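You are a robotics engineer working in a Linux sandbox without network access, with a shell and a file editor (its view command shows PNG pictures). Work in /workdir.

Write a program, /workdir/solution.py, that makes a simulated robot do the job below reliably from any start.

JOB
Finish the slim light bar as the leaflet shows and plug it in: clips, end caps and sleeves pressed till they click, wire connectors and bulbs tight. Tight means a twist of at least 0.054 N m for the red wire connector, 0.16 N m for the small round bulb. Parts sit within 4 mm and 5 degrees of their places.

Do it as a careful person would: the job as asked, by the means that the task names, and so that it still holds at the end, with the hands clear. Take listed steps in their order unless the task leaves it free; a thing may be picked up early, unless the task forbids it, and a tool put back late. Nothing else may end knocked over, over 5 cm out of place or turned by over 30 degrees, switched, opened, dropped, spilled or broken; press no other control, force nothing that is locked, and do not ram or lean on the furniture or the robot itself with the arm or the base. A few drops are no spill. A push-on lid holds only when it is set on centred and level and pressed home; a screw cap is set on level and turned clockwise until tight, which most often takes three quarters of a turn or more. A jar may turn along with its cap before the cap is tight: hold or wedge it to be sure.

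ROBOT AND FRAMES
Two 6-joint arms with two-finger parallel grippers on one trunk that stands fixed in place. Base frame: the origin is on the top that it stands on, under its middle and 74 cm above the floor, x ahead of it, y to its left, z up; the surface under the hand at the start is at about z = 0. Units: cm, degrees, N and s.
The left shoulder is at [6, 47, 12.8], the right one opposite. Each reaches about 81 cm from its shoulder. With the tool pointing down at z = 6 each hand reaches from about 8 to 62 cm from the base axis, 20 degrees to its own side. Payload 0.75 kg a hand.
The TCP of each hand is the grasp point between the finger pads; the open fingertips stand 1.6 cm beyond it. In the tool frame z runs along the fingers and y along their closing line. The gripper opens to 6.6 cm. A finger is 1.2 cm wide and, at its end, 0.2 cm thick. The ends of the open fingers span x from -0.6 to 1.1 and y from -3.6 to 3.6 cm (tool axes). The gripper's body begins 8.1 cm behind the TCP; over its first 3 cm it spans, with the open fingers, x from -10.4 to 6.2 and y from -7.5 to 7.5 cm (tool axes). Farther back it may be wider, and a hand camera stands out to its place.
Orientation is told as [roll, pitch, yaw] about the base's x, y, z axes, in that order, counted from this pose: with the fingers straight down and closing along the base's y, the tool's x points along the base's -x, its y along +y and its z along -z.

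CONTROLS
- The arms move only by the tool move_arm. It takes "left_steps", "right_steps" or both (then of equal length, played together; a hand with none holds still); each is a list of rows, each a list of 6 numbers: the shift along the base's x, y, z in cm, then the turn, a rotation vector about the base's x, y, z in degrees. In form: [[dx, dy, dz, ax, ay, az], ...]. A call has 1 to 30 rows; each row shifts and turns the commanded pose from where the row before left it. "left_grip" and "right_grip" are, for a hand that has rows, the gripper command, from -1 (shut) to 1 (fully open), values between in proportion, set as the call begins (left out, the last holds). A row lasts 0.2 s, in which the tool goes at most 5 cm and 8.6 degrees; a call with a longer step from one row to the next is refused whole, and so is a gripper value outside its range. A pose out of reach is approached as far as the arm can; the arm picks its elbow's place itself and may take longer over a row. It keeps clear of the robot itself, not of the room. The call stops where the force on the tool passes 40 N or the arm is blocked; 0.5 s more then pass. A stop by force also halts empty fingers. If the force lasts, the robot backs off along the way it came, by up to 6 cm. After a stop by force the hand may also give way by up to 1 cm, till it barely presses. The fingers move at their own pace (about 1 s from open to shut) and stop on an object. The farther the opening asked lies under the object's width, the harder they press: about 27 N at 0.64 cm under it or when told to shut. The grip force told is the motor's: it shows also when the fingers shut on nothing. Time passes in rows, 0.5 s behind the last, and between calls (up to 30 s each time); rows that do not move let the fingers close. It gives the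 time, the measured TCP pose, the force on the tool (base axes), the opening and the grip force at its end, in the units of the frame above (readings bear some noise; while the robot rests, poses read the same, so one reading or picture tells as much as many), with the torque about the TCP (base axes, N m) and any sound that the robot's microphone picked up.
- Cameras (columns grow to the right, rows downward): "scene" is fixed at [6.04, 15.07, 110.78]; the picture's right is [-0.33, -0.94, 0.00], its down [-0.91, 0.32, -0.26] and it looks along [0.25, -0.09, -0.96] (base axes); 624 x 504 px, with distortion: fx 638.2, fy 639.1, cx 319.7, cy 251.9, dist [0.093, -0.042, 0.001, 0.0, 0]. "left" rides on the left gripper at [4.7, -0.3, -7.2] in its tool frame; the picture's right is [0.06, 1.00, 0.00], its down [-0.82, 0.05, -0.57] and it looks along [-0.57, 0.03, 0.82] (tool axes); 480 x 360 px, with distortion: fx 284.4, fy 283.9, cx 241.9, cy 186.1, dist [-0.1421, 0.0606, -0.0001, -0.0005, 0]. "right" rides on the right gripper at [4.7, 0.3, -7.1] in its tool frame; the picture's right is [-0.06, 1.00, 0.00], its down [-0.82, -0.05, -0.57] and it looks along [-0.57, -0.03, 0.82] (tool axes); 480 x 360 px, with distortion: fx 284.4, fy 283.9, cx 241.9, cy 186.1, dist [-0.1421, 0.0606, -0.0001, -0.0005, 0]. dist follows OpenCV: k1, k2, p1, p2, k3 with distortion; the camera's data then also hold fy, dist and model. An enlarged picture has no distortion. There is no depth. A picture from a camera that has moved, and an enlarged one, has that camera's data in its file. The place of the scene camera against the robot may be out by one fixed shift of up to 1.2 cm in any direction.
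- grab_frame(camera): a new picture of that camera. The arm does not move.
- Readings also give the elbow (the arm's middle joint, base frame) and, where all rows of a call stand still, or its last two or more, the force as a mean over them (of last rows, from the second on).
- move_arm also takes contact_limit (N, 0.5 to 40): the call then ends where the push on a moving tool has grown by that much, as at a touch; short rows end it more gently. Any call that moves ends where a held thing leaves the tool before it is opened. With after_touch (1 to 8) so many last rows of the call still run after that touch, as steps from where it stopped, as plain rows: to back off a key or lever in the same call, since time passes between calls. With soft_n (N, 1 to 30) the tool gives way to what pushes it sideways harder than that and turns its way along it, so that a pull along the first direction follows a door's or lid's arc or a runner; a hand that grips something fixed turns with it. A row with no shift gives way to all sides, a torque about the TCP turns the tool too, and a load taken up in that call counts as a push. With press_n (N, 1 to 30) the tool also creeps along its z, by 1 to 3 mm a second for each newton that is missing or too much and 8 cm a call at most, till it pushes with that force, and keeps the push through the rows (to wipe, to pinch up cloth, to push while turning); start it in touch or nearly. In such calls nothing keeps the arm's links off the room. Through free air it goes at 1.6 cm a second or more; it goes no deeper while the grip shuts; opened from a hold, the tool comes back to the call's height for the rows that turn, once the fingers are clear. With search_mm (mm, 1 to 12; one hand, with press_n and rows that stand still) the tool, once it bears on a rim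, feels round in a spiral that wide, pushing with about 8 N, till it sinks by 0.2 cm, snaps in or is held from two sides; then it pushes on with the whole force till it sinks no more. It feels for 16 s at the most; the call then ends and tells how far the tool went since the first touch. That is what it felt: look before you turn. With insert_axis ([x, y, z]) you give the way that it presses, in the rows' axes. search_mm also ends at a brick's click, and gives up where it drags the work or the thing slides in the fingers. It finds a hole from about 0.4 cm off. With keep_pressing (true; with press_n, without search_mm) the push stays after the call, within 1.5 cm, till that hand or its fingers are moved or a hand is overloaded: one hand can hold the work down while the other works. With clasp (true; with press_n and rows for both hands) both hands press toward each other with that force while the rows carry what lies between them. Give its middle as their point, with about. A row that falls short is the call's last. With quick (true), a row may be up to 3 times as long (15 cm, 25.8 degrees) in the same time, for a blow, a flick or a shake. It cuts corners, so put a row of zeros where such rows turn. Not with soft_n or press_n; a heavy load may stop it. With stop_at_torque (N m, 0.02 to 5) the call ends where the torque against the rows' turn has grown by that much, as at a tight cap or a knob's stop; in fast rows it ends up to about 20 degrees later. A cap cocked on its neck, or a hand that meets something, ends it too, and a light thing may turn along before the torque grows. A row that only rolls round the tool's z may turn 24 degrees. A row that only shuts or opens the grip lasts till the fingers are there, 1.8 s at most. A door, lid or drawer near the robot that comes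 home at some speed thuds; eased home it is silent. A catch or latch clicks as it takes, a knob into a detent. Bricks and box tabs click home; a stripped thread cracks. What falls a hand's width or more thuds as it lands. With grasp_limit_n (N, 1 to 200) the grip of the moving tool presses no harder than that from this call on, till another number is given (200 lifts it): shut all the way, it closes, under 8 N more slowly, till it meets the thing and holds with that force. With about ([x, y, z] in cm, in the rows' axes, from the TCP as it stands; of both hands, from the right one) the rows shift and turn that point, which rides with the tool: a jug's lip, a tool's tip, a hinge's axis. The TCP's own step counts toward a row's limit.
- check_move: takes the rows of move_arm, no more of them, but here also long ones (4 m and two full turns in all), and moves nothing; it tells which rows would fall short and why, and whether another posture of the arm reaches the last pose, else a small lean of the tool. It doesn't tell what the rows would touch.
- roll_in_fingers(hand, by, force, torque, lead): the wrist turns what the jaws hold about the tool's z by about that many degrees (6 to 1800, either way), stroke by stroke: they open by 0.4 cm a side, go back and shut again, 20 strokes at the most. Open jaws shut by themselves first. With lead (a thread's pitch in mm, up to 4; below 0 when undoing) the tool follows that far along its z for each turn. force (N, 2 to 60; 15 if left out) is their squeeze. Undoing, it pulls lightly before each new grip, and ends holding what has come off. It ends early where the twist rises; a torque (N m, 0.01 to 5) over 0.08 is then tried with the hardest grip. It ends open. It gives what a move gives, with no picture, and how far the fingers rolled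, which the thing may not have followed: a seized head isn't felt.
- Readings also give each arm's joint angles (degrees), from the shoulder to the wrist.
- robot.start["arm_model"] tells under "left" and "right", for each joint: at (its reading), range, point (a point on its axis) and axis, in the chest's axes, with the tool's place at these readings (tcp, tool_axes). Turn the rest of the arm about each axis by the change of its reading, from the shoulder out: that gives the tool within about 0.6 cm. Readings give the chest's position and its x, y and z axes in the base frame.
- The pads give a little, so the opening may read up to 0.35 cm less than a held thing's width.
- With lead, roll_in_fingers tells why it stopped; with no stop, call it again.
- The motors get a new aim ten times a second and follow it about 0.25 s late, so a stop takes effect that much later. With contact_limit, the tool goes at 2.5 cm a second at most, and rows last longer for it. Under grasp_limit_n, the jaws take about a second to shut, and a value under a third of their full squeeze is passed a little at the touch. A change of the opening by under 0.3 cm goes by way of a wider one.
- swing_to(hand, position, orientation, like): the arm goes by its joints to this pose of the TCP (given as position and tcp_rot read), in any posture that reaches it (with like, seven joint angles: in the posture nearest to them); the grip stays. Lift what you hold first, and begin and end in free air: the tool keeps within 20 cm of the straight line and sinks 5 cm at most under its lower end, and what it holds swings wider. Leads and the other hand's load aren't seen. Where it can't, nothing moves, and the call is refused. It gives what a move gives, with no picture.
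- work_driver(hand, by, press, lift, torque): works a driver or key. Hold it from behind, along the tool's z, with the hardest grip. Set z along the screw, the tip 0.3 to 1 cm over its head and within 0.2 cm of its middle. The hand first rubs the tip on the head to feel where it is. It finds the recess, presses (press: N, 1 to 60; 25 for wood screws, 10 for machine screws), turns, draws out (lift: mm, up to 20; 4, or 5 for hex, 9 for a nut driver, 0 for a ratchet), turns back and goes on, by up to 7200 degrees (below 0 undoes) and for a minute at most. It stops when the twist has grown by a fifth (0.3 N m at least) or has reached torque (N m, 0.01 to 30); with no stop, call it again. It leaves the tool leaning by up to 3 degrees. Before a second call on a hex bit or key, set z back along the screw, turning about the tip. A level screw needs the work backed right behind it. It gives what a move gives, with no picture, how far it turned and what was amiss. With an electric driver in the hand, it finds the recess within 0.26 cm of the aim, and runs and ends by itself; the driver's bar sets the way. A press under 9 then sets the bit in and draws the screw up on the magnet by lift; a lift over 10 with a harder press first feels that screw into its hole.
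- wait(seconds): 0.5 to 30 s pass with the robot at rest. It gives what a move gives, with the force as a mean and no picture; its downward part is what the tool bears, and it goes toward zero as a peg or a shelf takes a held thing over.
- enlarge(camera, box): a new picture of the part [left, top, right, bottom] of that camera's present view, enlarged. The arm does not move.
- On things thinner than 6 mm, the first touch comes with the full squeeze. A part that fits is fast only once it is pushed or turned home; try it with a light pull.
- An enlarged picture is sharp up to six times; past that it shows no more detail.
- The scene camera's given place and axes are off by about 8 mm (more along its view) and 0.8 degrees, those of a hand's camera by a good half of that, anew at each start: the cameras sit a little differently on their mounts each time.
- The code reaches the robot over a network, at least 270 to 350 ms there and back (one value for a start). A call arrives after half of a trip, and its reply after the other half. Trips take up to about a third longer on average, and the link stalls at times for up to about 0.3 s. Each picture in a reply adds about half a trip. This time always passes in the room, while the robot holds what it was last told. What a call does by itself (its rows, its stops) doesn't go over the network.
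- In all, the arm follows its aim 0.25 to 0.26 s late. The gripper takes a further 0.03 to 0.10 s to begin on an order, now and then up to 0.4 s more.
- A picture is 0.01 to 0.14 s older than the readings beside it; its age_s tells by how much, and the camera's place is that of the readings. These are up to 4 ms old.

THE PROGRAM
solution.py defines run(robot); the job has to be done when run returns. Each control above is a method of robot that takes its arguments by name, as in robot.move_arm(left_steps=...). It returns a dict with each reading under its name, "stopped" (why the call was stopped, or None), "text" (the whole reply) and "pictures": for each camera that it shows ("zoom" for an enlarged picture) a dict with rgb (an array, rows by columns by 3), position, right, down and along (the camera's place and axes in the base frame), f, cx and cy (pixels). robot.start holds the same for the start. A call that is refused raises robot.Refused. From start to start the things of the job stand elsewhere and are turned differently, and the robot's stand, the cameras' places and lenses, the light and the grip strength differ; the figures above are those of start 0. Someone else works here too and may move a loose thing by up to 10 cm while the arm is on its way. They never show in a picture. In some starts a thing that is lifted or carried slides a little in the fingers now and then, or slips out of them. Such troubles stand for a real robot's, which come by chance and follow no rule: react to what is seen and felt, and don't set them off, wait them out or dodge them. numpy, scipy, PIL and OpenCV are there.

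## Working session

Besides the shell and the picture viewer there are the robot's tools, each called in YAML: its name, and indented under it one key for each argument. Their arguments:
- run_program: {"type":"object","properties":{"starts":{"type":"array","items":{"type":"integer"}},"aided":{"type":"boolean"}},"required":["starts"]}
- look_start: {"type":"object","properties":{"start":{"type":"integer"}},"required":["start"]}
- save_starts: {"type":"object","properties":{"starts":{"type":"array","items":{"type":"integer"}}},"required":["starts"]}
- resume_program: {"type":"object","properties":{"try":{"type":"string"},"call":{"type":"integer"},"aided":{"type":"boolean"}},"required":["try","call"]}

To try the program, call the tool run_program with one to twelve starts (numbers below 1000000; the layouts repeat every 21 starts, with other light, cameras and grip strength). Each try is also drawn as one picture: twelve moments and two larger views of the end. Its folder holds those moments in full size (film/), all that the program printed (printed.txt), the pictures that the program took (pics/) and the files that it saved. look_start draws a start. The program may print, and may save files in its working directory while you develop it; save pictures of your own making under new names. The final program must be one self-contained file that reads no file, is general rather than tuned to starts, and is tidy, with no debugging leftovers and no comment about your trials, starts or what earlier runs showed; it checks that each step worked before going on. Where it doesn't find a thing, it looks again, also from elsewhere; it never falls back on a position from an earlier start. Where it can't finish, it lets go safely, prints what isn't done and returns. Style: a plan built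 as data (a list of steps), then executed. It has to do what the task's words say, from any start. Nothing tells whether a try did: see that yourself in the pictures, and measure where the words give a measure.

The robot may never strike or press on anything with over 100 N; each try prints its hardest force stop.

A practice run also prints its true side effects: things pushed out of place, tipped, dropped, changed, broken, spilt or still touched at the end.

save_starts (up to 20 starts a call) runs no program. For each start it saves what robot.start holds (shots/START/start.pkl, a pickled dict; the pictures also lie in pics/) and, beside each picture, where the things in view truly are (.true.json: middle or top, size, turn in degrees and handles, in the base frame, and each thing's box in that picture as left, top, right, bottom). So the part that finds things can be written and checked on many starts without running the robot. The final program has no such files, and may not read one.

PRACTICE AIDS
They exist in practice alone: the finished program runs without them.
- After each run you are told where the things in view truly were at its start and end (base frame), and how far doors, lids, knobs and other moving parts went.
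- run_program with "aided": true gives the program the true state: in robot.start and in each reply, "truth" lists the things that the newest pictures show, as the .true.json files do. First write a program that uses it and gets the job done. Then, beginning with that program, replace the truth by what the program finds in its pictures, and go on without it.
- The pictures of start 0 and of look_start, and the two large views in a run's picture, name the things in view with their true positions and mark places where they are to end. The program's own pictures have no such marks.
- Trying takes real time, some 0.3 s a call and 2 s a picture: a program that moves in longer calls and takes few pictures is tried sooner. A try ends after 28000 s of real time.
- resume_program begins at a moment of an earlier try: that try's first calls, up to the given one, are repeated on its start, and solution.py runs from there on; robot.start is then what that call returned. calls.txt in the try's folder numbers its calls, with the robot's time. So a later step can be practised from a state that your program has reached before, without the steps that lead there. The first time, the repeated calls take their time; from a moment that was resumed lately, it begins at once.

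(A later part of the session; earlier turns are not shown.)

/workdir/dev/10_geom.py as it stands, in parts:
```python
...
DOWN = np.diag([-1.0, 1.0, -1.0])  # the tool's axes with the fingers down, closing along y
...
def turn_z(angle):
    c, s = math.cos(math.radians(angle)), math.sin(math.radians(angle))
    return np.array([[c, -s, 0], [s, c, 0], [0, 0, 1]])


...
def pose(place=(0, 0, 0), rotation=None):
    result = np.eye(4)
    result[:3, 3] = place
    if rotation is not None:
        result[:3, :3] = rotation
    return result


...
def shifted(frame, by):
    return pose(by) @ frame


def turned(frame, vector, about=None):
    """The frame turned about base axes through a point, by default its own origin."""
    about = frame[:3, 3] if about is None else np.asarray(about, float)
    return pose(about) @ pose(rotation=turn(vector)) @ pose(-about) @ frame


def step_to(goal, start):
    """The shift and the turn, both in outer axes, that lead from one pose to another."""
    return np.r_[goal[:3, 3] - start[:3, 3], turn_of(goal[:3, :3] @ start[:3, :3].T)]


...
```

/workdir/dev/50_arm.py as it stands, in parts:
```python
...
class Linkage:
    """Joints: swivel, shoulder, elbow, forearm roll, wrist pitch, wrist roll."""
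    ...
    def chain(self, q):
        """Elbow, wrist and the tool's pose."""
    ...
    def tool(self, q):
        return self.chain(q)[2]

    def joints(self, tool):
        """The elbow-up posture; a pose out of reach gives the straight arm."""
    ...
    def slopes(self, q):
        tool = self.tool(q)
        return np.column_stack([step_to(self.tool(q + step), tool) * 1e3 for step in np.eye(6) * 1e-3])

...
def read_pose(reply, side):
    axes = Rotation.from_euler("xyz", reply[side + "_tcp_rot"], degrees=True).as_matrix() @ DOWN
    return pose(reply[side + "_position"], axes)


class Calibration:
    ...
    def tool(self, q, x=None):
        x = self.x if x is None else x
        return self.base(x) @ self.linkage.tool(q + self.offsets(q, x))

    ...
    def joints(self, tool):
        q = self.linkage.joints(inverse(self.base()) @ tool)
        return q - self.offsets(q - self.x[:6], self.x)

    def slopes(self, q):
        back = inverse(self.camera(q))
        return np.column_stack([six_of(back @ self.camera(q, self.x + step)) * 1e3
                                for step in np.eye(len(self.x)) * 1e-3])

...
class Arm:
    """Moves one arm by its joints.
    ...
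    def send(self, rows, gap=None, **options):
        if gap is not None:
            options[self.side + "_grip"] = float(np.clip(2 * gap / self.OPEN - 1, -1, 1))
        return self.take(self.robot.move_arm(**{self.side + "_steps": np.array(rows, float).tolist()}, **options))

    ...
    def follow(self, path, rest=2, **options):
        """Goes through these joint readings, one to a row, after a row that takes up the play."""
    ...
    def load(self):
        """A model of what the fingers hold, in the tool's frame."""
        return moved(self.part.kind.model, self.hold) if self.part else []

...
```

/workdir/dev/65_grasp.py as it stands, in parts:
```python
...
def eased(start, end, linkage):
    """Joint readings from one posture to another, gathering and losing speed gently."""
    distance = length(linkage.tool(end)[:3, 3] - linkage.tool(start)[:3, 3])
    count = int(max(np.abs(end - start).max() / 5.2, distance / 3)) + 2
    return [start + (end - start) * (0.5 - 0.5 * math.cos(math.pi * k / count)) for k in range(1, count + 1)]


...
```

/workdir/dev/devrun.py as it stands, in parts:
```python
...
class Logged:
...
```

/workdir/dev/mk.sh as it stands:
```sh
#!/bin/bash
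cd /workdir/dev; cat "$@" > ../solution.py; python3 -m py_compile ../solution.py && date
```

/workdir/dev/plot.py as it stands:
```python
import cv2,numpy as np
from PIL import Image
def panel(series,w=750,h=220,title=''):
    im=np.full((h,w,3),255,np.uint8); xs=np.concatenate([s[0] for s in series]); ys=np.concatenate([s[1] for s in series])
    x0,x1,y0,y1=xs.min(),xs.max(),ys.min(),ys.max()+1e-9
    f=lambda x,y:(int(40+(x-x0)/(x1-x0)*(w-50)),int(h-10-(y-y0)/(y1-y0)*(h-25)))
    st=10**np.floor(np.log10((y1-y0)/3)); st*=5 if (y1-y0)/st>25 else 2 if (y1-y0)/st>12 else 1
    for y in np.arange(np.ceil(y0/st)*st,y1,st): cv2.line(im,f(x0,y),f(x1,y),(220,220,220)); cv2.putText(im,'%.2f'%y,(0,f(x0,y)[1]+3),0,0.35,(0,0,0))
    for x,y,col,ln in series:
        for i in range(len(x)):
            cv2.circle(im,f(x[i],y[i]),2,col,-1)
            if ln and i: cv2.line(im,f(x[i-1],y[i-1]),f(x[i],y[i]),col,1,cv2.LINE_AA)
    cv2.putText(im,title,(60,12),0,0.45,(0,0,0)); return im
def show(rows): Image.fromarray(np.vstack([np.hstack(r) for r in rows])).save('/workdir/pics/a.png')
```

```bash
cd /workdir/runs/016_start0; sed -n '/plan/,$p' log.txt
```

```text
27 64s plan 3.0752297612670523 left [   0.      0.      2.6   127.28 -127.28   -0.  ]
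28 95s    follow [ 0.3  -0.23 -0.24 -0.06 -0.53  0.02] [0.16 1.16 0.23]
29 95s    bar 0.78/471/0.8 [-0.01 -0.07  0.06  0.04 -0.04 -0.08]
29 95s    sight 0.73 [-0.03  0.02  0.   -0.06 -0.    1.3 ] true-est [ 0.02 -0.03  0.03] yaw -90.0/-179.6 tilt 0.0/0.1
30 98s    follow [ 0.29 -0.3   0.26 -0.67 -0.82  0.03] [0.16 0.99 0.18]
31 98s    bar 0.79/154/1.0 [-0.02  0.04  0.06  0.07  0.13  0.07]
31 98s    sight 0.72 [-0.01 -0.01 -0.01 -0.18  0.01 -0.06] true-est [ 0.02 -0.02  0.04] yaw -90.0/-179.7 tilt 0.0/0.1
32 101s       approach [ 0.33 -0.35  0.  ] 0.44 [-0.98 -0.97 -0.08]
33 102s       approach [ 0.04 -0.13  0.  ] 0.32 [-0.39 -0.26 -0.07]
34 103s       approach [-0.03 -0.05  0.  ] 0.05 [-0.28 -0.16 -0.07]
34 103s       approach [-0.03 -0.05  0.  ] 1.00 [-0.28 -0.16 -0.07]
35 105s       approach [-0.2   0.15 -0.  ] 0.17 [-0.08  0.03 -0.05]
36 106s       approach [ 0.02 -0.03  0.  ] -0.07 [-0.27 -0.27 -0.04]
37 107s    gripped 2.29 27.0 [ 0.12 -0.07  0.12 -0.27 -0.17 -0.24]
38 109s    follow [ 0.44 -0.36  0.18 -0.92 -1.08 -0.07] [0.16 1.08 0.45]
39 116s    follow [ 0.18 -0.22  1.16 -1.4  -0.9   0.12] [0.15 0.56 0.35]
40 116s    bar 0.80/447/1.1 [ 0.03  0.01 -0.01 -0.2  -0.14 -0.09]
40 116s    feel 0.77/53/0.8 [-0.03 -0.01  0.06  0.26  0.39 -0.25] true-est [-0.01  0.06  0.09] yaw -90.0/-179.9 tilt 3.0/2.1
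41 118s    follow [ 0.09 -0.25  1.18 -1.56 -0.63  0.05] [0.13 0.97 0.19]
42 118s    bar 0.76/358/1.0 [ 0.02 -0.02 -0.01 -0.22 -0.13 -0.  ]
42 118s    feel 0.75/48/0.6 [-0.01  0.01  0.04 -0.05  0.5  -0.15] true-est [-0.01  0.02  0.09] yaw -90.0/-179.9 tilt 2.0/2.1
42 118s       approach [ 0.1  -0.31  0.  ] -0.32 [-2.03 -0.55 -0.11]
43 120s down [0.06 0.08 0.81 1.43 0.14 0.11] [-13.7  20.3  -4.4] 
44 121s down [0.07 0.05 0.83 1.33 0.14 0.11] [-5.8 10.7 -0.3] 
45 122s down [ 0.07 -0.01  0.85  1.23  0.04  0.1 ] [-13.   21.   -2.3] 
46 124s down [ 0.14 -0.21  0.71  0.83 -0.16 -0.  ] [ 6.7 -9.   4.8] 
47 125s       >> move_arm {'heard': 'snap'}
47 125s down [ 0.   -0.02 -0.12  1.03  0.05  0.08] [ 16.3 -23.7   8.5] heard: snap
48 126s down [-0.   -0.02 -0.13  0.93 -0.05  0.08] [ 14.8 -24.    8.8] 
49 133s       >> move_arm {'stopped': 'stopped in row 3 (left hand): the force on the tool passed its limit at 40 N (the readings are from after the stop); the commanded pose is now the measured one', 'the left tool went since the first touch': [0.01, -0.01, 0.0], 'stops so far': '1, the hardest at 40 N', 'stopped in row 3 (left hand)': 'the force on the tool passed its limit at 40 N (the readings are from after the stop); the commanded pose is now the measured one'}
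49 133s press 10 [ 0.02 -0.04 -0.13  0.63 -0.05  0.17] [ 0.26 -0.35 11.86] the left tool went since the first touch: [0.01, -0.01, 0.0] | stops so far: 1, the hardest at 40 N | stopped in row 3 (left hand): the force on the tool passed its limit at 40 N (the readings are from after the stop); the commanded pose is now the measured one
50 139s       >> move_arm {'stopped': 'stopped in row 3 (left hand): the force on the tool passed its limit at 40 N (the readings are from after the stop); the commanded pose is now the measured one', 'the left tool went since the first touch': [0.02, -0.02, -0.01], 'stops so far': '2, the hardest at 40 N', 'stopped in row 3 (left hand)': 'the force on the tool passed its limit at 40 N (the readings are from after the stop); the commanded pose is now the measured one'}
50 139s press 20 [ 0.03 -0.09 -0.14 -0.17 -0.45 -0.04] [-0.06 -0.27 11.46] the left tool went since the first touch: [0.02, -0.02, -0.01] | stops so far: 2, the hardest at 40 N | stopped in row 3 (left hand): the force on the tool passed its limit at 40 N (the readings are from after the stop); the commanded pose is now the measured one
51 141s       >> move_arm {'stops so far': '2, the hardest at 40 N'}
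52 143s       >> move_arm {'stops so far': '2, the hardest at 40 N'}
52 143s    follow [ 0.02  0.03  0.49 -0.3  -0.4  -0.08] [0.13 1.03 0.21]
53 143s    bar 0.75/457/0.8 [-0.02 -0.    0.    0.08 -0.15 -0.06]
53 143s    sight -0.00 [-0.    0.02  0.    0.01  0.06  1.17] true-est [-0.03  0.06  0.16] yaw -90.0/-178.9 tilt 0.0/0.4
```

```bash
cd /workdir/dev; cat > t13.py <<'E'
exec(open('dv.py').read())
from plot import *
rows=[]; k=0
for f in sorted(glob.glob('../runs/010_*/log.pkl')):
    L=pickle.load(open(f,'rb')); st=L[0]['r']
    for side in('left','right'):
        K=Linkage(st['arm_model'][side],np.array(st['chest position'])); T0=read_pose(st,side); aim=pose(T0[:3,3],DOWN); qp=K.joints(T0)
        if k<6: print(st[side+'_position'],st[side+'_tcp_rot'],st[side+'_force'])
        for e in L[1:]:
            if e['name']=='move_arm' and side+'_steps' in e['kw']:
                if e['r']['stopped']: break
                for r in e['kw'][side+'_steps']: aim=turned(shifted(aim,r[:3]),r[3:])
                if np.abs(e['kw'][side+'_steps'][-1]).max()>0: continue
                q=K.joints(read_pose(e['r'],side)); c=K.joints(aim); F=np.array(e['r'][side+'_force'])
                Jw=np.column_stack([(K.chain(q+s)[1]-K.chain(q)[1])*1e3 for s in np.eye(6)[:3]*1e-3])*0.01*180/np.pi
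                rows.append(dict(k=k,q=q,lag=c-q,tau=-Jw.T@F,way=np.sign(q-qp),d=q-qp,inv=np.linalg.inv(K.slopes(q))[:,:3],M=e['r'][side+'_ft_torque'])); qp=q
        k+=1
pickle.dump(rows,open('lag.pkl','wb'))
A=lambda n:np.array([r[n] for r in rows]); q,lag,tau,way,d,inv,kk=map(A,('q','lag','tau','way','d','inv','k')); N=len(q); print(N,k)
s=np.sin(np.radians(np.c_[q[:,1]+11.3,q[:,1]+q[:,2],q[:,1]+q[:,2]+q[:,4]]))
# joint regression with per-run start offsets
cols={0:[tau[:,0]],1:[tau[:,1],s[:,0],s[:,1],s[:,2]],2:[tau[:,2],s[:,1],s[:,2]],4:[way[:,4],s[:,2]]}
n=sum(map(len,cols.values())); X_=[];y=[];o=0
for j,c in cols.items():
    M=np.zeros((N,n+3*k)); M[:,o:o+len(c)]=np.array(c).T; o+=len(c)
    for i in range(N): M[i,n+3*kk[i]:n+3*kk[i]+3]=-inv[i,j]
    X_.append(M); y.append(lag[:,j])
x=np.linalg.lstsq(np.vstack(X_),np.concatenate(y),rcond=None)[0]; print(x[:n]); print(x[n:].reshape(-1,3)[:8])
P=[]
for (j,c),M,yy in zip(cols.items(),X_,y):
    res=yy-M@x; print(j,'res',res.std()); true=yy-M[:,n:]@x[n:]
    r=s[:,0]*30.6+s[:,1]*30
    P.append([panel([(c[0],true,(0,0,0),0)],w=450,h=230,title='lag vs tau j%d'%j),panel([(r[way[:,j]==w],true[way[:,j]==w],col,0) for w,col in((1,(255,0,0)),(-1,(0,0,255)))],w=450,h=230,title='lag vs r'),panel([(r[way[:,j]==w],c[0][way[:,j]==w],col,0) for w,col in((1,(255,0,0)),(-1,(0,0,255)))],w=450,h=230,title='tau vs r')])
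show(P)
E
python3 t13.py
```

```text
[28.99, 1.36, 22.8] [0.8, 0.3, 0.0] [0.5, -2.2, 1.9]
[31.61, -27.45, 31.72] [-0.3, 0.3, 0.1] [0.2, 0.6, 0.6]
[35.69, 21.9, 22.99] [0.4, 0.4, -0.1] [-0.3, 0.0, -0.5]
[27.95, -7.76, 27.48] [-0.5, 0.2, 0.0] [0.6, 0.2, 0.0]
[33.4, 11.82, 25.95] [0.5, 0.5, -0.1] [1.3, 0.0, -0.2]
[31.03, -17.11, 29.09] [-0.5, 0.4, 0.0] [0.4, 1.3, 0.1]
247 16
[ 0.34  0.53 -1.17 -0.51 -1.22  0.32 -0.08  0.3   0.17 -0.73]
[[-0.08  0.23  1.07]
 [-0.18 -0.17  0.48]
 [-0.11  0.04  0.65]
 [-0.32 -0.31  0.99]
 [-0.28  0.19  1.02]
 [-0.13 -0.19  0.64]
 [-0.12  0.17  1.09]
 [-0.22 -0.05  0.52]]
0 res 0.2790890975004614
1 res 0.4177189956251458
2 res 0.6262126422534404
4 res 0.6164200759559039
```

View /workdir/pics/a.png

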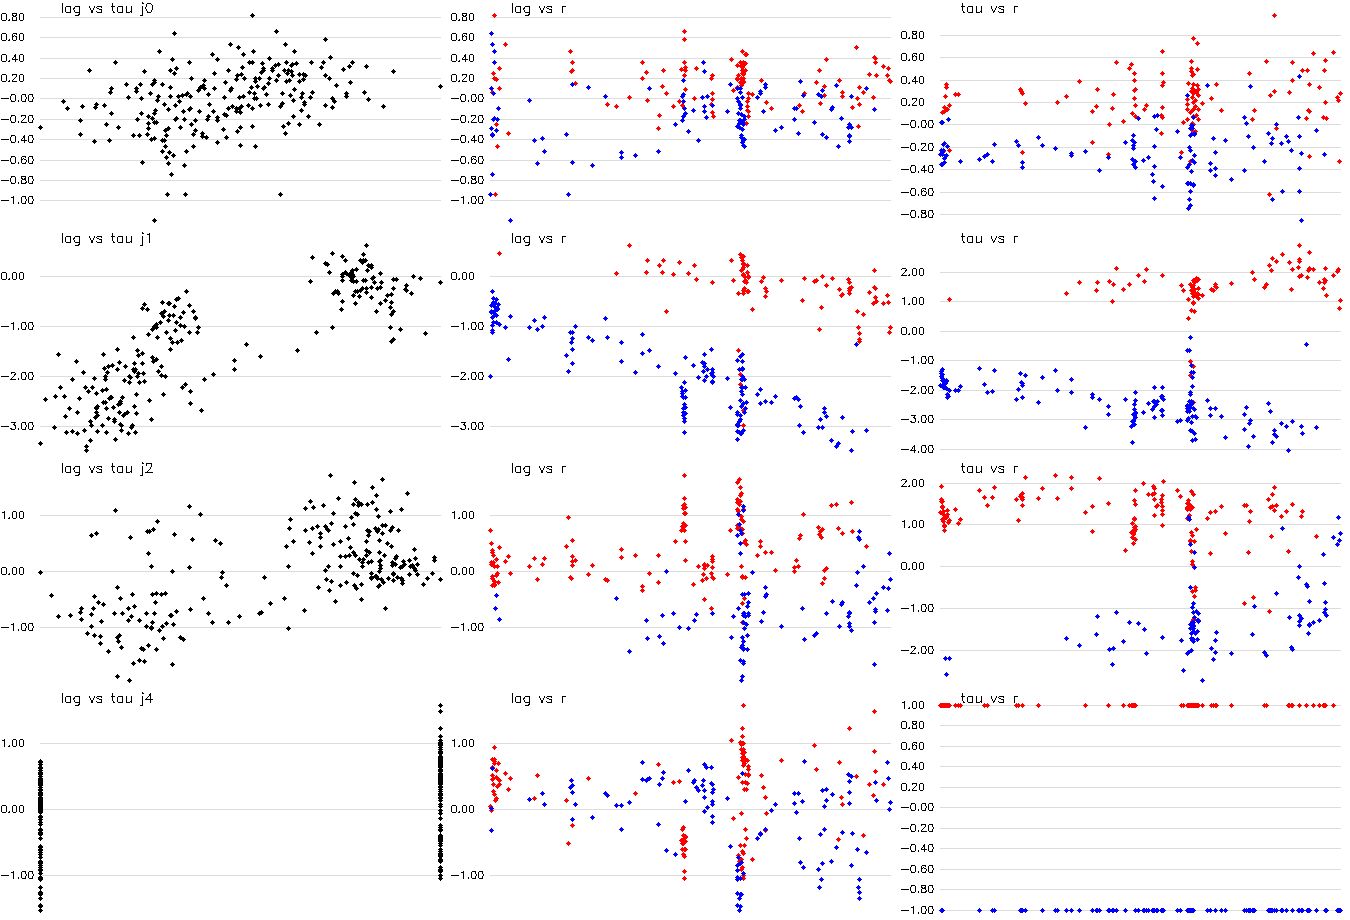

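```bash
cd /workdir/dev; cat > t14.py <<'E'
exec(open('dv.py').read())
from plot import *
rows=pickle.load(open('lag.pkl','rb'))
st=pickle.load(open('../shots/0/start.pkl','rb')); K=Linkage(st['arm_model']['left'],np.array(st['chest position']))
for k in (0,2,4):
    print('run',k)
    for r in [r for r in rows if r['k']==k][:17]:
        q=r['q']; s=np.sin(np.radians([q[1]+11.3,q[1]+q[2]]))@(30.6,30)/55
        exp=np.array([0.2*r['way'][0],r['tau'][1]*0.4-1.0*s,r['tau'][2]*0.3-0.3,0,0,0])
        print(' q',q[[0,1,2,5]].round(0),'lag',r['lag'],'tau',r['tau'],'cart',K.slopes(q)@(r['lag']-exp))
E
python3 t14.py
```

```text
run 0
 q [-22.  19.  42. -81.] lag [ 0.18 -3.6   4.44 -0.31 -2.74 -0.58] tau [-0.06 -3.67 -0.49] cart [-0.05 -0.09 -1.24  0.05  0.81  0.4 ]
 q [-23.   4.  71. -54.] lag [-0.27 -1.99  2.29  0.02 -1.82  0.18] tau [-0.44 -2.64  1.73] cart [ 0.09 -0.08 -0.88  0.01 -0.02 -0.21]
 q [-34.  17.  44. -34.] lag [-0.3  -0.75  2.61  0.34 -1.99 -0.  ] tau [-0.72  1.59 -1.48] cart [ 0.13 -0.05 -1.08  0.64  0.43  0.08]
 q [-42.  17.  43.  93.] lag [-0.38 -3.33  4.92  0.49 -3.78  0.14] tau [-0.03 -1.5   0.54] cart [ 0.08 -0.06 -0.9  -0.18 -0.79 -0.01]
 q [-42.  12.  61. 123.] lag [-0.06 -3.39  4.02  0.06 -3.72  0.25] tau [-0.09 -3.37  1.37] cart [ 0.19 -0.01 -1.04 -0.71 -0.86 -0.08]
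 q [-41.   2.  65. 139.] lag [ 0.38 -3.33  4.14 -0.29 -3.28  0.25] tau [ 0.46 -2.84  0.94] cart [-0.03  0.05 -1.06 -0.65 -0.34 -0.18]
 q [-71.  30.  67.  -2.] lag [-0.34  0.86  0.43  0.59 -1.19 -0.86] tau [-0.66  2.46  1.73] cart [ 0.18 -0.28 -0.79 -0.01 -0.65  0.62]
 q [-55.  51.  27. -81.] lag [ 0.25 -0.37  1.51 -0.21 -1.56 -0.29] tau [0.64 1.88 0.71] cart [ 0.07 -0.13 -0.73 -0.16  0.13  0.3 ]
 q [-48.  31.  67. -81.] lag [ 0.28 -1.96  0.71 -0.32 -1.18  0.22] tau [-0.04 -3.58  1.47] cart [ 0.09 -0.14 -0.62 -0.35  0.05 -0.09]
 q [-27.  42.  44.  34.] lag [-0.12 -0.42  1.53  0.69 -2.17  0.01] tau [ 0.64  2.08 -1.34] cart [ 0.03 -0.08 -0.93  0.52 -0.49 -0.2 ]
 q [-35.   9.  96.  13.] lag [-0.33 -1.15  0.86  0.76 -1.63 -0.86] tau [-0.05 -3.08  1.82] cart [ 0.33 -0.03 -0.86  0.48 -0.61  0.51]
 q [-42.  -7. 115. -60.] lag [-0.11 -0.43  0.99  0.25 -1.59 -0.16] tau [-0.41 -2.33  2.1 ] cart [ 0.26 -0.07 -0.9   0.26 -0.06  0.15]
 q [-59. -24. 131.  18.] lag [-0.48 -0.38  1.69  0.56 -2.29 -0.45] tau [-0.14 -2.33  1.6 ] cart [ 0.09  0.   -1.12  0.43 -0.37  0.04]
 q [-22.   3. 105.  -9.] lag [ 0.01  0.87  0.22  0.43 -1.57 -0.5 ] tau [ 0.17  2.1  -2.07] cart [-0.02  0.03 -1.    0.47  0.08  0.16]
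 q [-99. -43. 143.  87.] lag [-0.43 -1.03  2.37  0.32 -2.56 -0.21] tau [-0.26 -1.85  1.3 ] cart [ 0.08  0.1  -1.17 -0.36 -0.27 -0.03]
 q [ -9. -41. 123.  -8.] lag [-0.76  0.39  1.26  0.61 -1.64 -1.21] tau [ 0.18  1.06 -2.2 ] cart [ 0.01 -0.03 -1.2   0.74  0.7   0.34]
run 2
 q [-22.  18.  44. -81.] lag [ 0.29 -0.31  1.14 -0.51 -0.89 -0.36] tau [ 0.29  1.22 -1.46] cart [ 0.06 -0.12 -0.83 -0.06  1.03  0.2 ]
 q [-24.   4.  71. -54.] lag [ 0.04 -1.98  1.55 -0.47 -1.28  0.15] tau [ 0.08 -2.37  1.46] cart [ 0.03 -0.02 -0.48 -0.5  -0.02 -0.02]
 q [-34.  18.  43. -34.] lag [-0.13 -0.98  2.18  0.03 -1.53  0.12] tau [-0.08  1.65 -1.22] cart [-0.03  0.09 -0.67  0.25  0.35 -0.02]
 q [-42.  17.  44.  93.] lag [-0.36 -2.96  3.32  0.63 -2.71  0.26] tau [-0.03 -1.56 -1.32] cart [ 0.01  0.08 -0.71  0.2  -0.56 -0.07]
 q [-42.  12.  61. 123.] lag [-0.18 -3.11  2.81  0.22 -2.73  0.52] tau [-0.35 -2.73  1.23] cart [ 0.09  0.04 -0.47 -0.7  -1.07 -0.43]
 q [-41.   2.  66. 139.] lag [ 0.   -2.65  2.58  0.06 -1.94  0.28] tau [ 0.11 -3.19  0.69] cart [-0.06 -0.08 -0.84  0.03 -0.05 -0.45]
 q [-50.  32.  64. -81.] lag [-0.01  0.36  0.04 -0.52 -0.74 -0.13] tau [-0.59  2.59  0.91] cart [ 0.15 -0.16 -0.22 -0.67  0.15  0.36]
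 q [-73.  12.  93.  64.] lag [-0.25 -1.77  0.74  0.57 -1.15 -0.02] tau [-0.09 -3.11  0.83] cart [ 0.16  0.03 -0.56  0.03 -0.57 -0.18]
 q [-42.  44.  41. -81.] lag [ 0.29 -0.13  0.34 -0.3  -0.7  -0.24] tau [ 0.34  1.64 -1.29] cart [-0.07  0.03 -0.73  0.16  0.59  0.29]
 q [-35.  29.  67.  34.] lag [-0.01 -2.44  1.27  0.41 -1.34  0.01] tau [ 0.26 -2.74  1.42] cart [-0.02 -0.03 -0.22 -0.03 -0.76 -0.24]
 q [-21.  18.  83.  14.] lag [-0.09 -2.05  0.9   0.46 -1.04 -0.66] tau [ 0.13 -2.88  1.45] cart [-0.01 -0.06 -0.33  0.29 -0.51  0.28]
 q [-40. -33. 136. -61.] lag [ 0.12 -0.45  1.01 -0.03 -1.35 -0.09] tau [-0.31 -1.27  1.83] cart [ 0.15 -0.01 -0.51 -0.16 -0.13  0.39]
 q [-17.  -6. 117.  16.] lag [-0.02  0.98 -0.59  0.41 -0.8   0.09] tau [ 0.31  1.63 -1.19] cart [ 0.24 -0.05 -0.51  0.41  0.03 -0.45]
 q [-13.  -2. 110.  -9.] lag [-0.1   0.65 -0.15  0.36 -0.79 -0.69] tau [ 0.03  1.4  -1.79] cart [-0.08 -0.04 -0.75  0.47  0.51  0.27]
 q [ -5. -38. 141.  86.] lag [-0.44 -1.05  1.23  0.21 -1.26 -0.27] tau [ 0.27 -2.    1.03] cart [-0.14 -0.09 -0.64  0.21 -0.01 -0.39]
 q [ -2.  -7. 117. -46.] lag [ 0.19  0.71 -0.24 -0.01 -0.82 -0.11] tau [ 0.17  1.38 -1.62] cart [ 0.   -0.01 -0.65  0.01  0.44  0.1 ]
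 q [ 14.  -0. 109.  -6.] lag [-0.13  0.84 -0.37  0.21 -0.76  0.01] tau [ 0.5   1.57 -1.34] cart [ 0.13 -0.1  -0.66  0.1   0.44 -0.41]
run 4
 q [-22.  18.  43. -81.] lag [ 0.25 -2.61  2.21 -0.43 -1.64 -0.42] tau [ 0.33 -2.41 -0.98] cart [-0.06 -0.07 -0.64 -0.24  0.38  0.24]
 q [-24.   4.  71. -54.] lag [-0.28 -1.86  1.73 -0.08 -1.34  0.02] tau [-0.04 -2.47  1.43] cart [ 0.03 -0.1  -0.68 -0.05  0.09 -0.1 ]
 q [-34.  18.  44. -34.] lag [-0.45 -0.63  1.99  0.4  -1.77  0.22] tau [ 0.07  1.34 -1.74] cart [ 0.12 -0.16 -1.    0.63  0.33 -0.27]
 q [-42.  18.  43.  93.] lag [-0.34 -3.37  4.42  0.35 -3.66  0.4 ] tau [-0.53 -1.22 -1.77] cart [-0.02  0.   -0.88 -0.18 -0.58 -0.3 ]
 q [-42.  12.  61. 123.] lag [-0.07 -2.91  3.03 -0.12 -2.73  0.27] tau [-0.52 -2.95  1.59] cart [ 0.1  -0.03 -0.73 -0.67 -0.57 -0.17]
 q [-41.   2.  65. 139.] lag [ 0.3  -3.11  3.58 -0.2  -2.61  0.08] tau [ 0.31 -3.16  1.13] cart [-0.05  0.04 -0.97 -0.33 -0.09 -0.04]
 q [-52.  38.  55. -81.] lag [-0.17  0.79 -0.87 -0.13 -0.67 -0.48] tau [-0.85  1.89 -1.24] cart [ 0.17 -0.23 -0.84 -0.04  0.27  0.51]
 q [-67.  34.  60.  64.] lag [-0.26 -2.45  1.2   0.62 -1.76 -0.07] tau [-0.15 -4.03  0.35] cart [ 0.17 -0.   -0.82  0.01 -0.68 -0.02]
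 q [-40.  34.  53. -81.] lag [ 0.22  0.54 -0.42 -0.19 -0.65 -0.22] tau [ 0.29  2.32 -1.21] cart [ 0.1  -0.15 -0.63 -0.05  0.23  0.22]
 q [-32.  24.  76.  34.] lag [-0.07 -1.92  0.87  0.52 -1.77 -0.26] tau [ 0.46 -3.13  1.07] cart [ 0.18 -0.17 -0.6   0.05 -0.9  -0.12]
 q [-19.  26.  74. -60.] lag [-0.05  1.01 -0.94  0.11 -0.59 -0.42] tau [ 0.13  1.75 -0.95] cart [ 0.26 -0.3  -0.83  0.09  0.23  0.14]
 q [-33. -10. 118.  17.] lag [-0.57 -0.66  1.04  0.39 -1.77 -0.45] tau [-0.24 -3.27  1.3 ] cart [ 0.09 -0.13 -1.08  0.53  0.1  -0.02]
 q [-57. -31. 136. -10.] lag [-0.23  0.25  1.05  0.54 -1.96 -0.42] tau [-0.26 -2.08  1.47] cart [ 0.29 -0.13 -0.92  0.58 -0.23  0.23]
 q [-18.  14.  90.  86.] lag [-0.08  0.42  0.41  0.03 -2.27 -0.3 ] tau [ 0.19  1.21 -2.7 ] cart [-0.   -0.2  -1.29  0.03 -0.06  0.03]
 q [-33. -30. 136. -47.] lag [-0.4   0.38  1.24  0.24 -2.24 -0.82] tau [-0.33 -2.03  1.65] cart [ 0.25 -0.15 -1.04  0.39  0.15  0.53]
 q [-17.  -4. 113.  -7.] lag [-0.34  1.45 -0.48  0.67 -1.53 -0.72] tau [ 0.01  1.68 -1.97] cart [ 0.3  -0.17 -0.97  0.69  0.05 -0.03]
 q [ 2. 10. 95. 31.] lag [-0.2   0.92 -0.17  0.67 -1.77 -0.5 ] tau [ 0.02  1.37 -2.48] cart [ 0.2  -0.05 -1.22  0.65  0.24 -0.07]
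```

```bash
cd /workdir/dev; cat > t14.py <<'E'
exec(open('dv.py').read())
rows=pickle.load(open('lag.pkl','rb'))
st=pickle.load(open('../shots/0/start.pkl','rb')); K=Linkage(st['arm_model']['left'],np.array(st['chest position']))
nk=rows[-1]['k']+1; Wt=1/np.array([.1,.1,.15,.45,.45,.3])
def fit(feat,sel,name):
    A=[];y=[]
    for r in filter(sel,rows):
        J=K.slopes(r['q']); 
        if r['k']%2: pass
        F=feat(r); M=np.zeros((6,len(F)+3*nk))
        for i,(j,v) in enumerate(F): M[:,i]=J[:,j]*v
        M[:3,len(F)+3*r['k']:len(F)+3*r['k']+3]=-np.eye(3)
        A.append(M*Wt[:,None]); y.append(J@r['lag']*Wt)
    A=np.vstack(A);y=np.concatenate(y); x=np.linalg.lstsq(A,y,rcond=None)[0]; res=(y-A@x).reshape(-1,6)/Wt
    print(name,len(res),[(j,round(float(v),2)) for (j,_),v in zip(F,x)],'res',res.std(0)); print(x[len(F):].reshape(-1,3)[:4].ravel())
def S(r):
    q=r['q']; return np.sin(np.radians([q[1]+11.3,q[1]+q[2],q[1]+q[2]+q[4]]))
def f1(r):
    s=S(r); w=r['way']; return [(0,w[0]),(1,r['tau'][1]),(1,s[0]),(1,s[1]),(2,r['tau'][2]),(2,s[1]),(3,w[3]),(4,w[4]),(5,w[5]),(4,s[2])]
def f2(r):
    s=S(r); w=r['way']; return [(0,w[0]),(1,w[1]),(1,w[1]*s[0]),(1,s[0]),(1,s[1]),(2,w[2]),(2,s[1]),(4,w[4]),(5,w[5]),(4,s[2])]
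fit(f1,lambda r:True,'tau'); fit(f2,lambda r:min(abs(r['d'][1:3]))>3,'way')
A=np.array([[r['way'][1],r['way'][1]*S(r)[0],S(r)[0],1,r['tau'][1]] for r in rows if abs(r['d'][1])>3]); print(np.linalg.lstsq(A[:,:4],A[:,4],rcond=None)[0])
A=np.array([[r['way'][2],1,r['tau'][2]] for r in rows if abs(r['d'][2])>3]); print(np.linalg.lstsq(A[:,:2],A[:,2],rcond=None)[0])
E
python3 t14.py
```

```text
tau 247 [(0, 0.14), (1, 0.43), (1, -1.0), (1, -0.51), (2, 0.21), (2, -0.22), (3, 0.0), (4, 0.15), (5, 0.22), (4, -0.94)] res [0.09 0.08 0.15 0.33 0.47 0.18]
[-0.12  0.07  1.07 -0.1  -0.13  0.47 -0.08  0.04  0.63 -0.15 -0.21  0.96]
way 215 [(0, 0.13), (1, 0.76), (1, 0.63), (1, -1.1), (1, -0.68), (2, 0.39), (2, -0.34), (4, 0.17), (5, 0.22), (4, -0.99)] res [0.08 0.07 0.09 0.36 0.41 0.17]
[-0.08  0.01  1.04 -0.05 -0.11  0.43 -0.04  0.01  0.63 -0.12 -0.21  0.84]
[ 1.82  0.94 -0.37 -0.5 ]
[ 1.27 -0.04]
```

```bash
cd /workdir/dev; cat > e8.py <<'E'
def run(robot):
    robot=Logged(robot); a=Arm(robot,'left'); L=a.linkage; rec=[]
    c=L.joints(pose((36,5,8),turn_z(-60)@DOWN)); a.follow(eased(a.q,c,L)); robot.wait(seconds=30); robot.wait(seconds=30)
    Rz=turn_z(c[0])
    def cmd(rows,tag):
        rows=[(np.reshape(r,(2,3))@Rz.T).ravel() for r in rows]+[np.zeros(6)]*2
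        r=a.send(rows); rec.append((tag,robot.t,a.q.copy(),a.force.copy(),r['left_joint angles']))
    E=np.eye(6)
    for k in range(3): cmd([0*E[0]],'hold')
    for j,d,n in ((0,0.012,12),(4,0.05,12),(2,0.04,10)):
        for k in range(n): cmd([d*E[j]],'+%d'%j)
        for k in range(n): cmd([-d*E[j]],'-%d'%j)
    for k in range(8): cmd([E[5]*1,-E[5]*1],'roll')
    for k in range(8): cmd([E[2]*0.4,-E[2]*0.4],'zdither')
    for k in range(8): cmd([E[5]*4,-E[5]*4],'roll4')
    pickle.dump(rec,open('rec.pkl','wb'))
E
./mk.sh [0-9]*.py devrun.py e8.py
cat > p9.py <<'E'
exec(open('dv.py').read())
from plot import *
R=pickle.load(open(f'../runs/{sys.argv[1]}/rec.pkl','rb'))
st=pickle.load(open('../shots/0/start.pkl','rb')); K=Linkage(st['arm_model']['left'],np.array(st['chest position']))
t=np.arange(len(R)); q=np.array([r[2] for r in R]); ja=np.array([r[4] for r in R])[:,[0,1,3,4,5,6]]*(-1,1,1,-1,1,-1)
Jw=np.column_stack([(K.chain(q[0]+s)[1]-K.chain(q[0])[1])*1e3 for s in np.eye(6)[:3]*1e-3])*0.01*180/np.pi
tau=np.array([-Jw.T@r[3] for r in R]); T=np.array([(step_to(K.tool(x),K.tool(q[0])).reshape(2,3)@turn_z(q[0,0])).ravel() for x in q])
marks=np.array([i for i in range(1,len(R)) if R[i][0]!=R[i-1][0]]); m=lambda y:(marks,0*marks+y,(0,160,0),0)
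show([[panel([(t,q[:,j]-q[0,j],(255,170,170),1),(t,ja[:,j]-ja[0,j],(255,0,0),1),m(0)],title='j%d'%j,w=750,h=180),panel([(t,tau[:,j],(0,0,0),1),m(0)],w=750,h=180,title='tau') if j<3 else panel([(t,T[:,j-3],(0,0,0),1),m(0)],w=750,h=180,title='rtz'[j-3])] for j in range(6)])
E
```

```text
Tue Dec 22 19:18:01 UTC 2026
```

run_program:
  starts: [0]

```text
start 0: the program ran to its end; ended at 213 s after 98 calls; force stops 0; side effects: none; picture: runs/017_start0/film.png
truly, at the start (base frame, cm): brass cover middle [22.2, 0.8, 2.2], turned 91.0 degrees; yellow cord clip middle [18.5, 34.2, 1.0], turned 158.0 degrees; red wire connector middle [15.9, 13.4, 1.2], turned -175.0 degrees; black end cap middle [42.7, 33.4, 2.7], turned 101.0 degrees; yellow cord clip middle [30.3, 26.0, 1.9], turned -90.0 degrees; red wire connector middle [29.8, 23.0, 2.1], turned 94.0 degrees; brass sleeve middle [48.2, -7.4, 2.0], turned -109.0 degrees; small round bulb middle [43.3, 40.5, 4.0], turned -109.0 degrees; brass sleeve middle [45.8, -15.2, 2.0], turned -90.0 degrees; small round bulb middle [48.0, 23.2, 4.9], turned -160.0 degrees; brass sleeve middle [45.8, -23.5, 2.0], turned -90.0 degrees; small round bulb middle [46.7, 14.3, 4.9], turned 106.0 degrees; brass sleeve middle [45.8, -31.8, 2.0], turned -90.0 degrees; small round bulb middle [49.2, 5.2, 4.9], turned -11.0 degrees; light bar plug middle [23.6, -32.9, 1.7], turned 180.0 degrees; light bar kit board middle [36.3, -3.5, 1.2], turned -90.0 degrees
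truly, at the end (base frame, cm): brass cover middle [22.2, 0.8, 2.2], turned 91.0 degrees; red wire connector middle [15.9, 13.4, 1.2], turned -175.0 degrees; black end cap middle [42.7, 33.4, 2.7], turned 101.0 degrees; yellow cord clip middle [30.3, 26.0, 1.9], turned -90.0 degrees; red wire connector middle [29.8, 23.0, 2.1], turned 94.0 degrees; brass sleeve middle [48.2, -7.4, 2.0], turned -109.0 degrees; small round bulb middle [43.3, 40.5, 4.0], turned -109.0 degrees; brass sleeve middle [45.8, -15.2, 2.0], turned -90.0 degrees; small round bulb middle [48.0, 23.2, 4.9], turned -160.0 degrees; brass sleeve middle [45.8, -23.5, 2.0], turned -90.0 degrees; small round bulb middle [46.7, 14.3, 4.9], turned 106.0 degrees; brass sleeve middle [45.8, -31.8, 2.0], turned -90.0 degrees; small round bulb middle [49.2, 5.2, 4.9], turned -11.0 degrees; light bar plug middle [23.6, -32.9, 1.7], turned 180.0 degrees; light bar kit board middle [36.3, -3.5, 1.2], turned -90.0 degrees; slim light bar middle [35.8, -5.9, 4.4], turned -90.0 degrees
```

```bash
cd /workdir/dev; python3 p9.py 017_start0
```

```text
(no output)
```

View /workdir/pics/a.png

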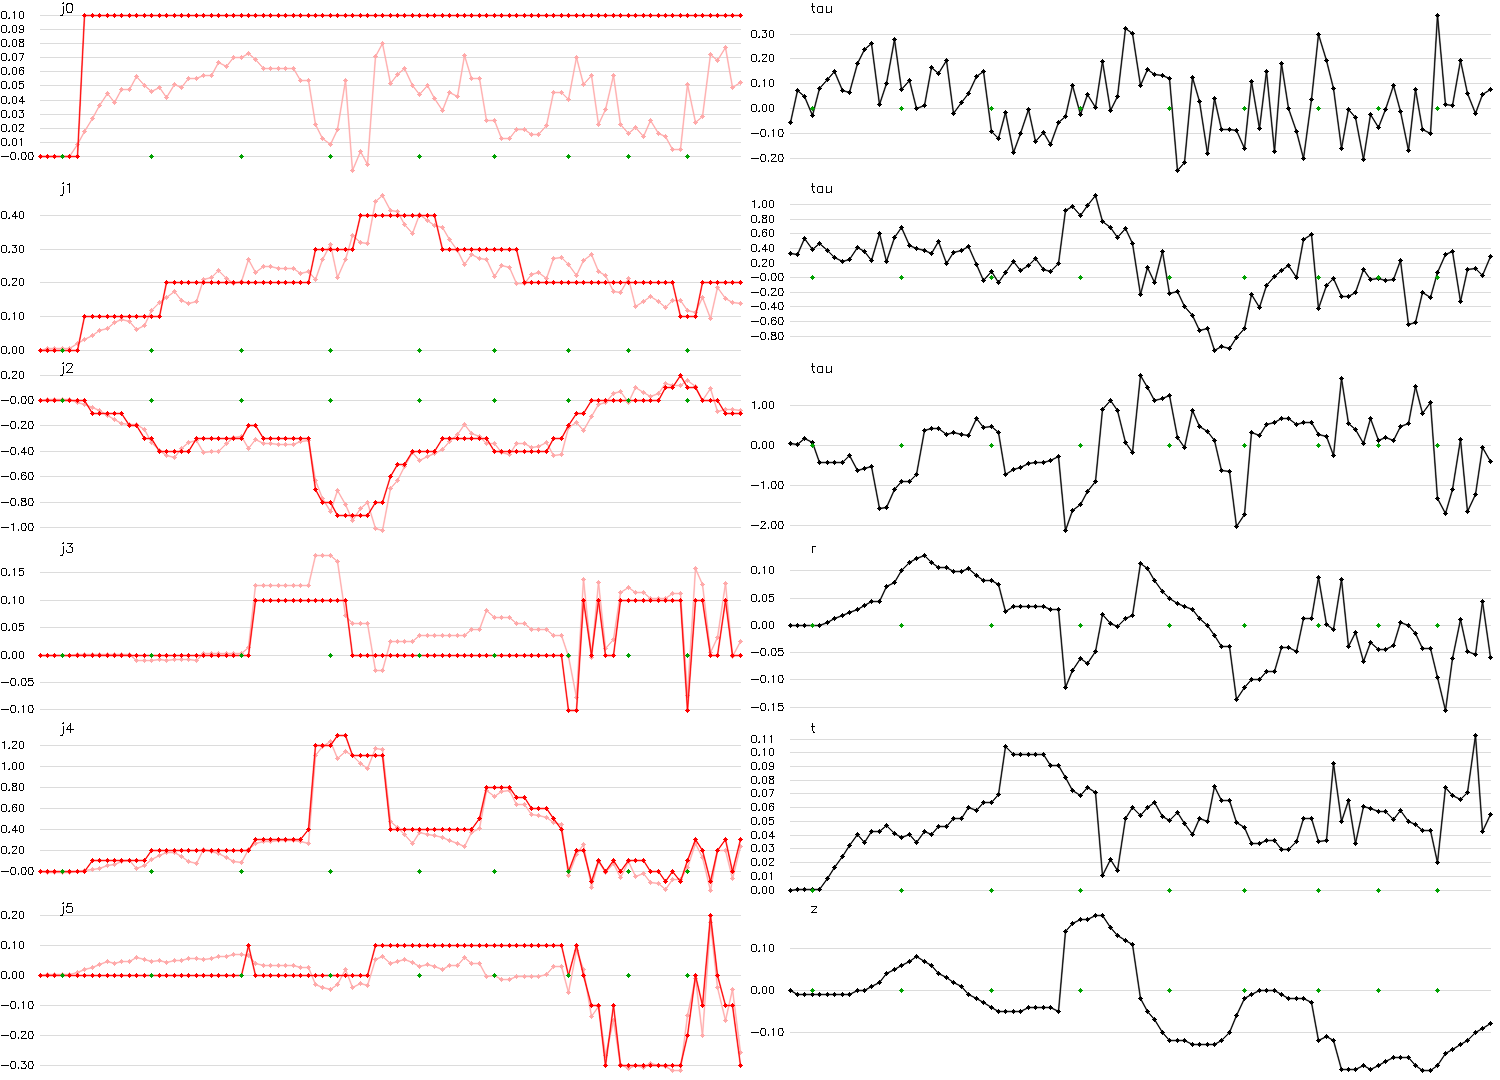

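```bash
cd /workdir/dev; sed -i 's/(5,w\[5\]),(4,s\[2\])\]$/(5,w[5]),(4,s[2]),(3,math.sin(math.radians(r["q"][5]))),(4,math.cos(math.radians(r["q"][5]))),(3,math.sin(math.radians(r["q"][3]))),(3,1),(4,1),(3,1-2*(r["k"]%2))]/' t14.py; python3 t14.py
```

```text
tau 247 [(0, 0.13), (1, 0.43), (1, -1.02), (1, -0.46), (2, 0.21), (2, -0.32), (3, 0.01), (4, 0.14), (5, 0.23), (4, -0.92), (3, 0.09), (4, 0.07), (3, 1.97), (3, 0.03), (4, 0.04), (3, 0.1)] res [0.1  0.08 0.15 0.31 0.43 0.18]
[-0.09  0.09  1.09 -0.08 -0.15  0.5  -0.05  0.06  0.66 -0.13 -0.23  0.98]
way 215 [(0, 0.12), (1, 0.78), (1, 0.63), (1, -1.12), (1, -0.63), (2, 0.42), (2, -0.62), (4, 0.15), (5, 0.22), (4, -1.02), (3, 0.1), (4, 0.18), (3, 2.71), (3, 0.03), (4, 0.18), (3, 0.08)] res [0.08 0.07 0.09 0.31 0.36 0.18]
[-0.07  0.03  1.14 -0.05 -0.13  0.53 -0.02  0.04  0.73 -0.12 -0.22  0.94]
[ 1.82  0.94 -0.37 -0.5 ]
[ 1.27 -0.04]
```

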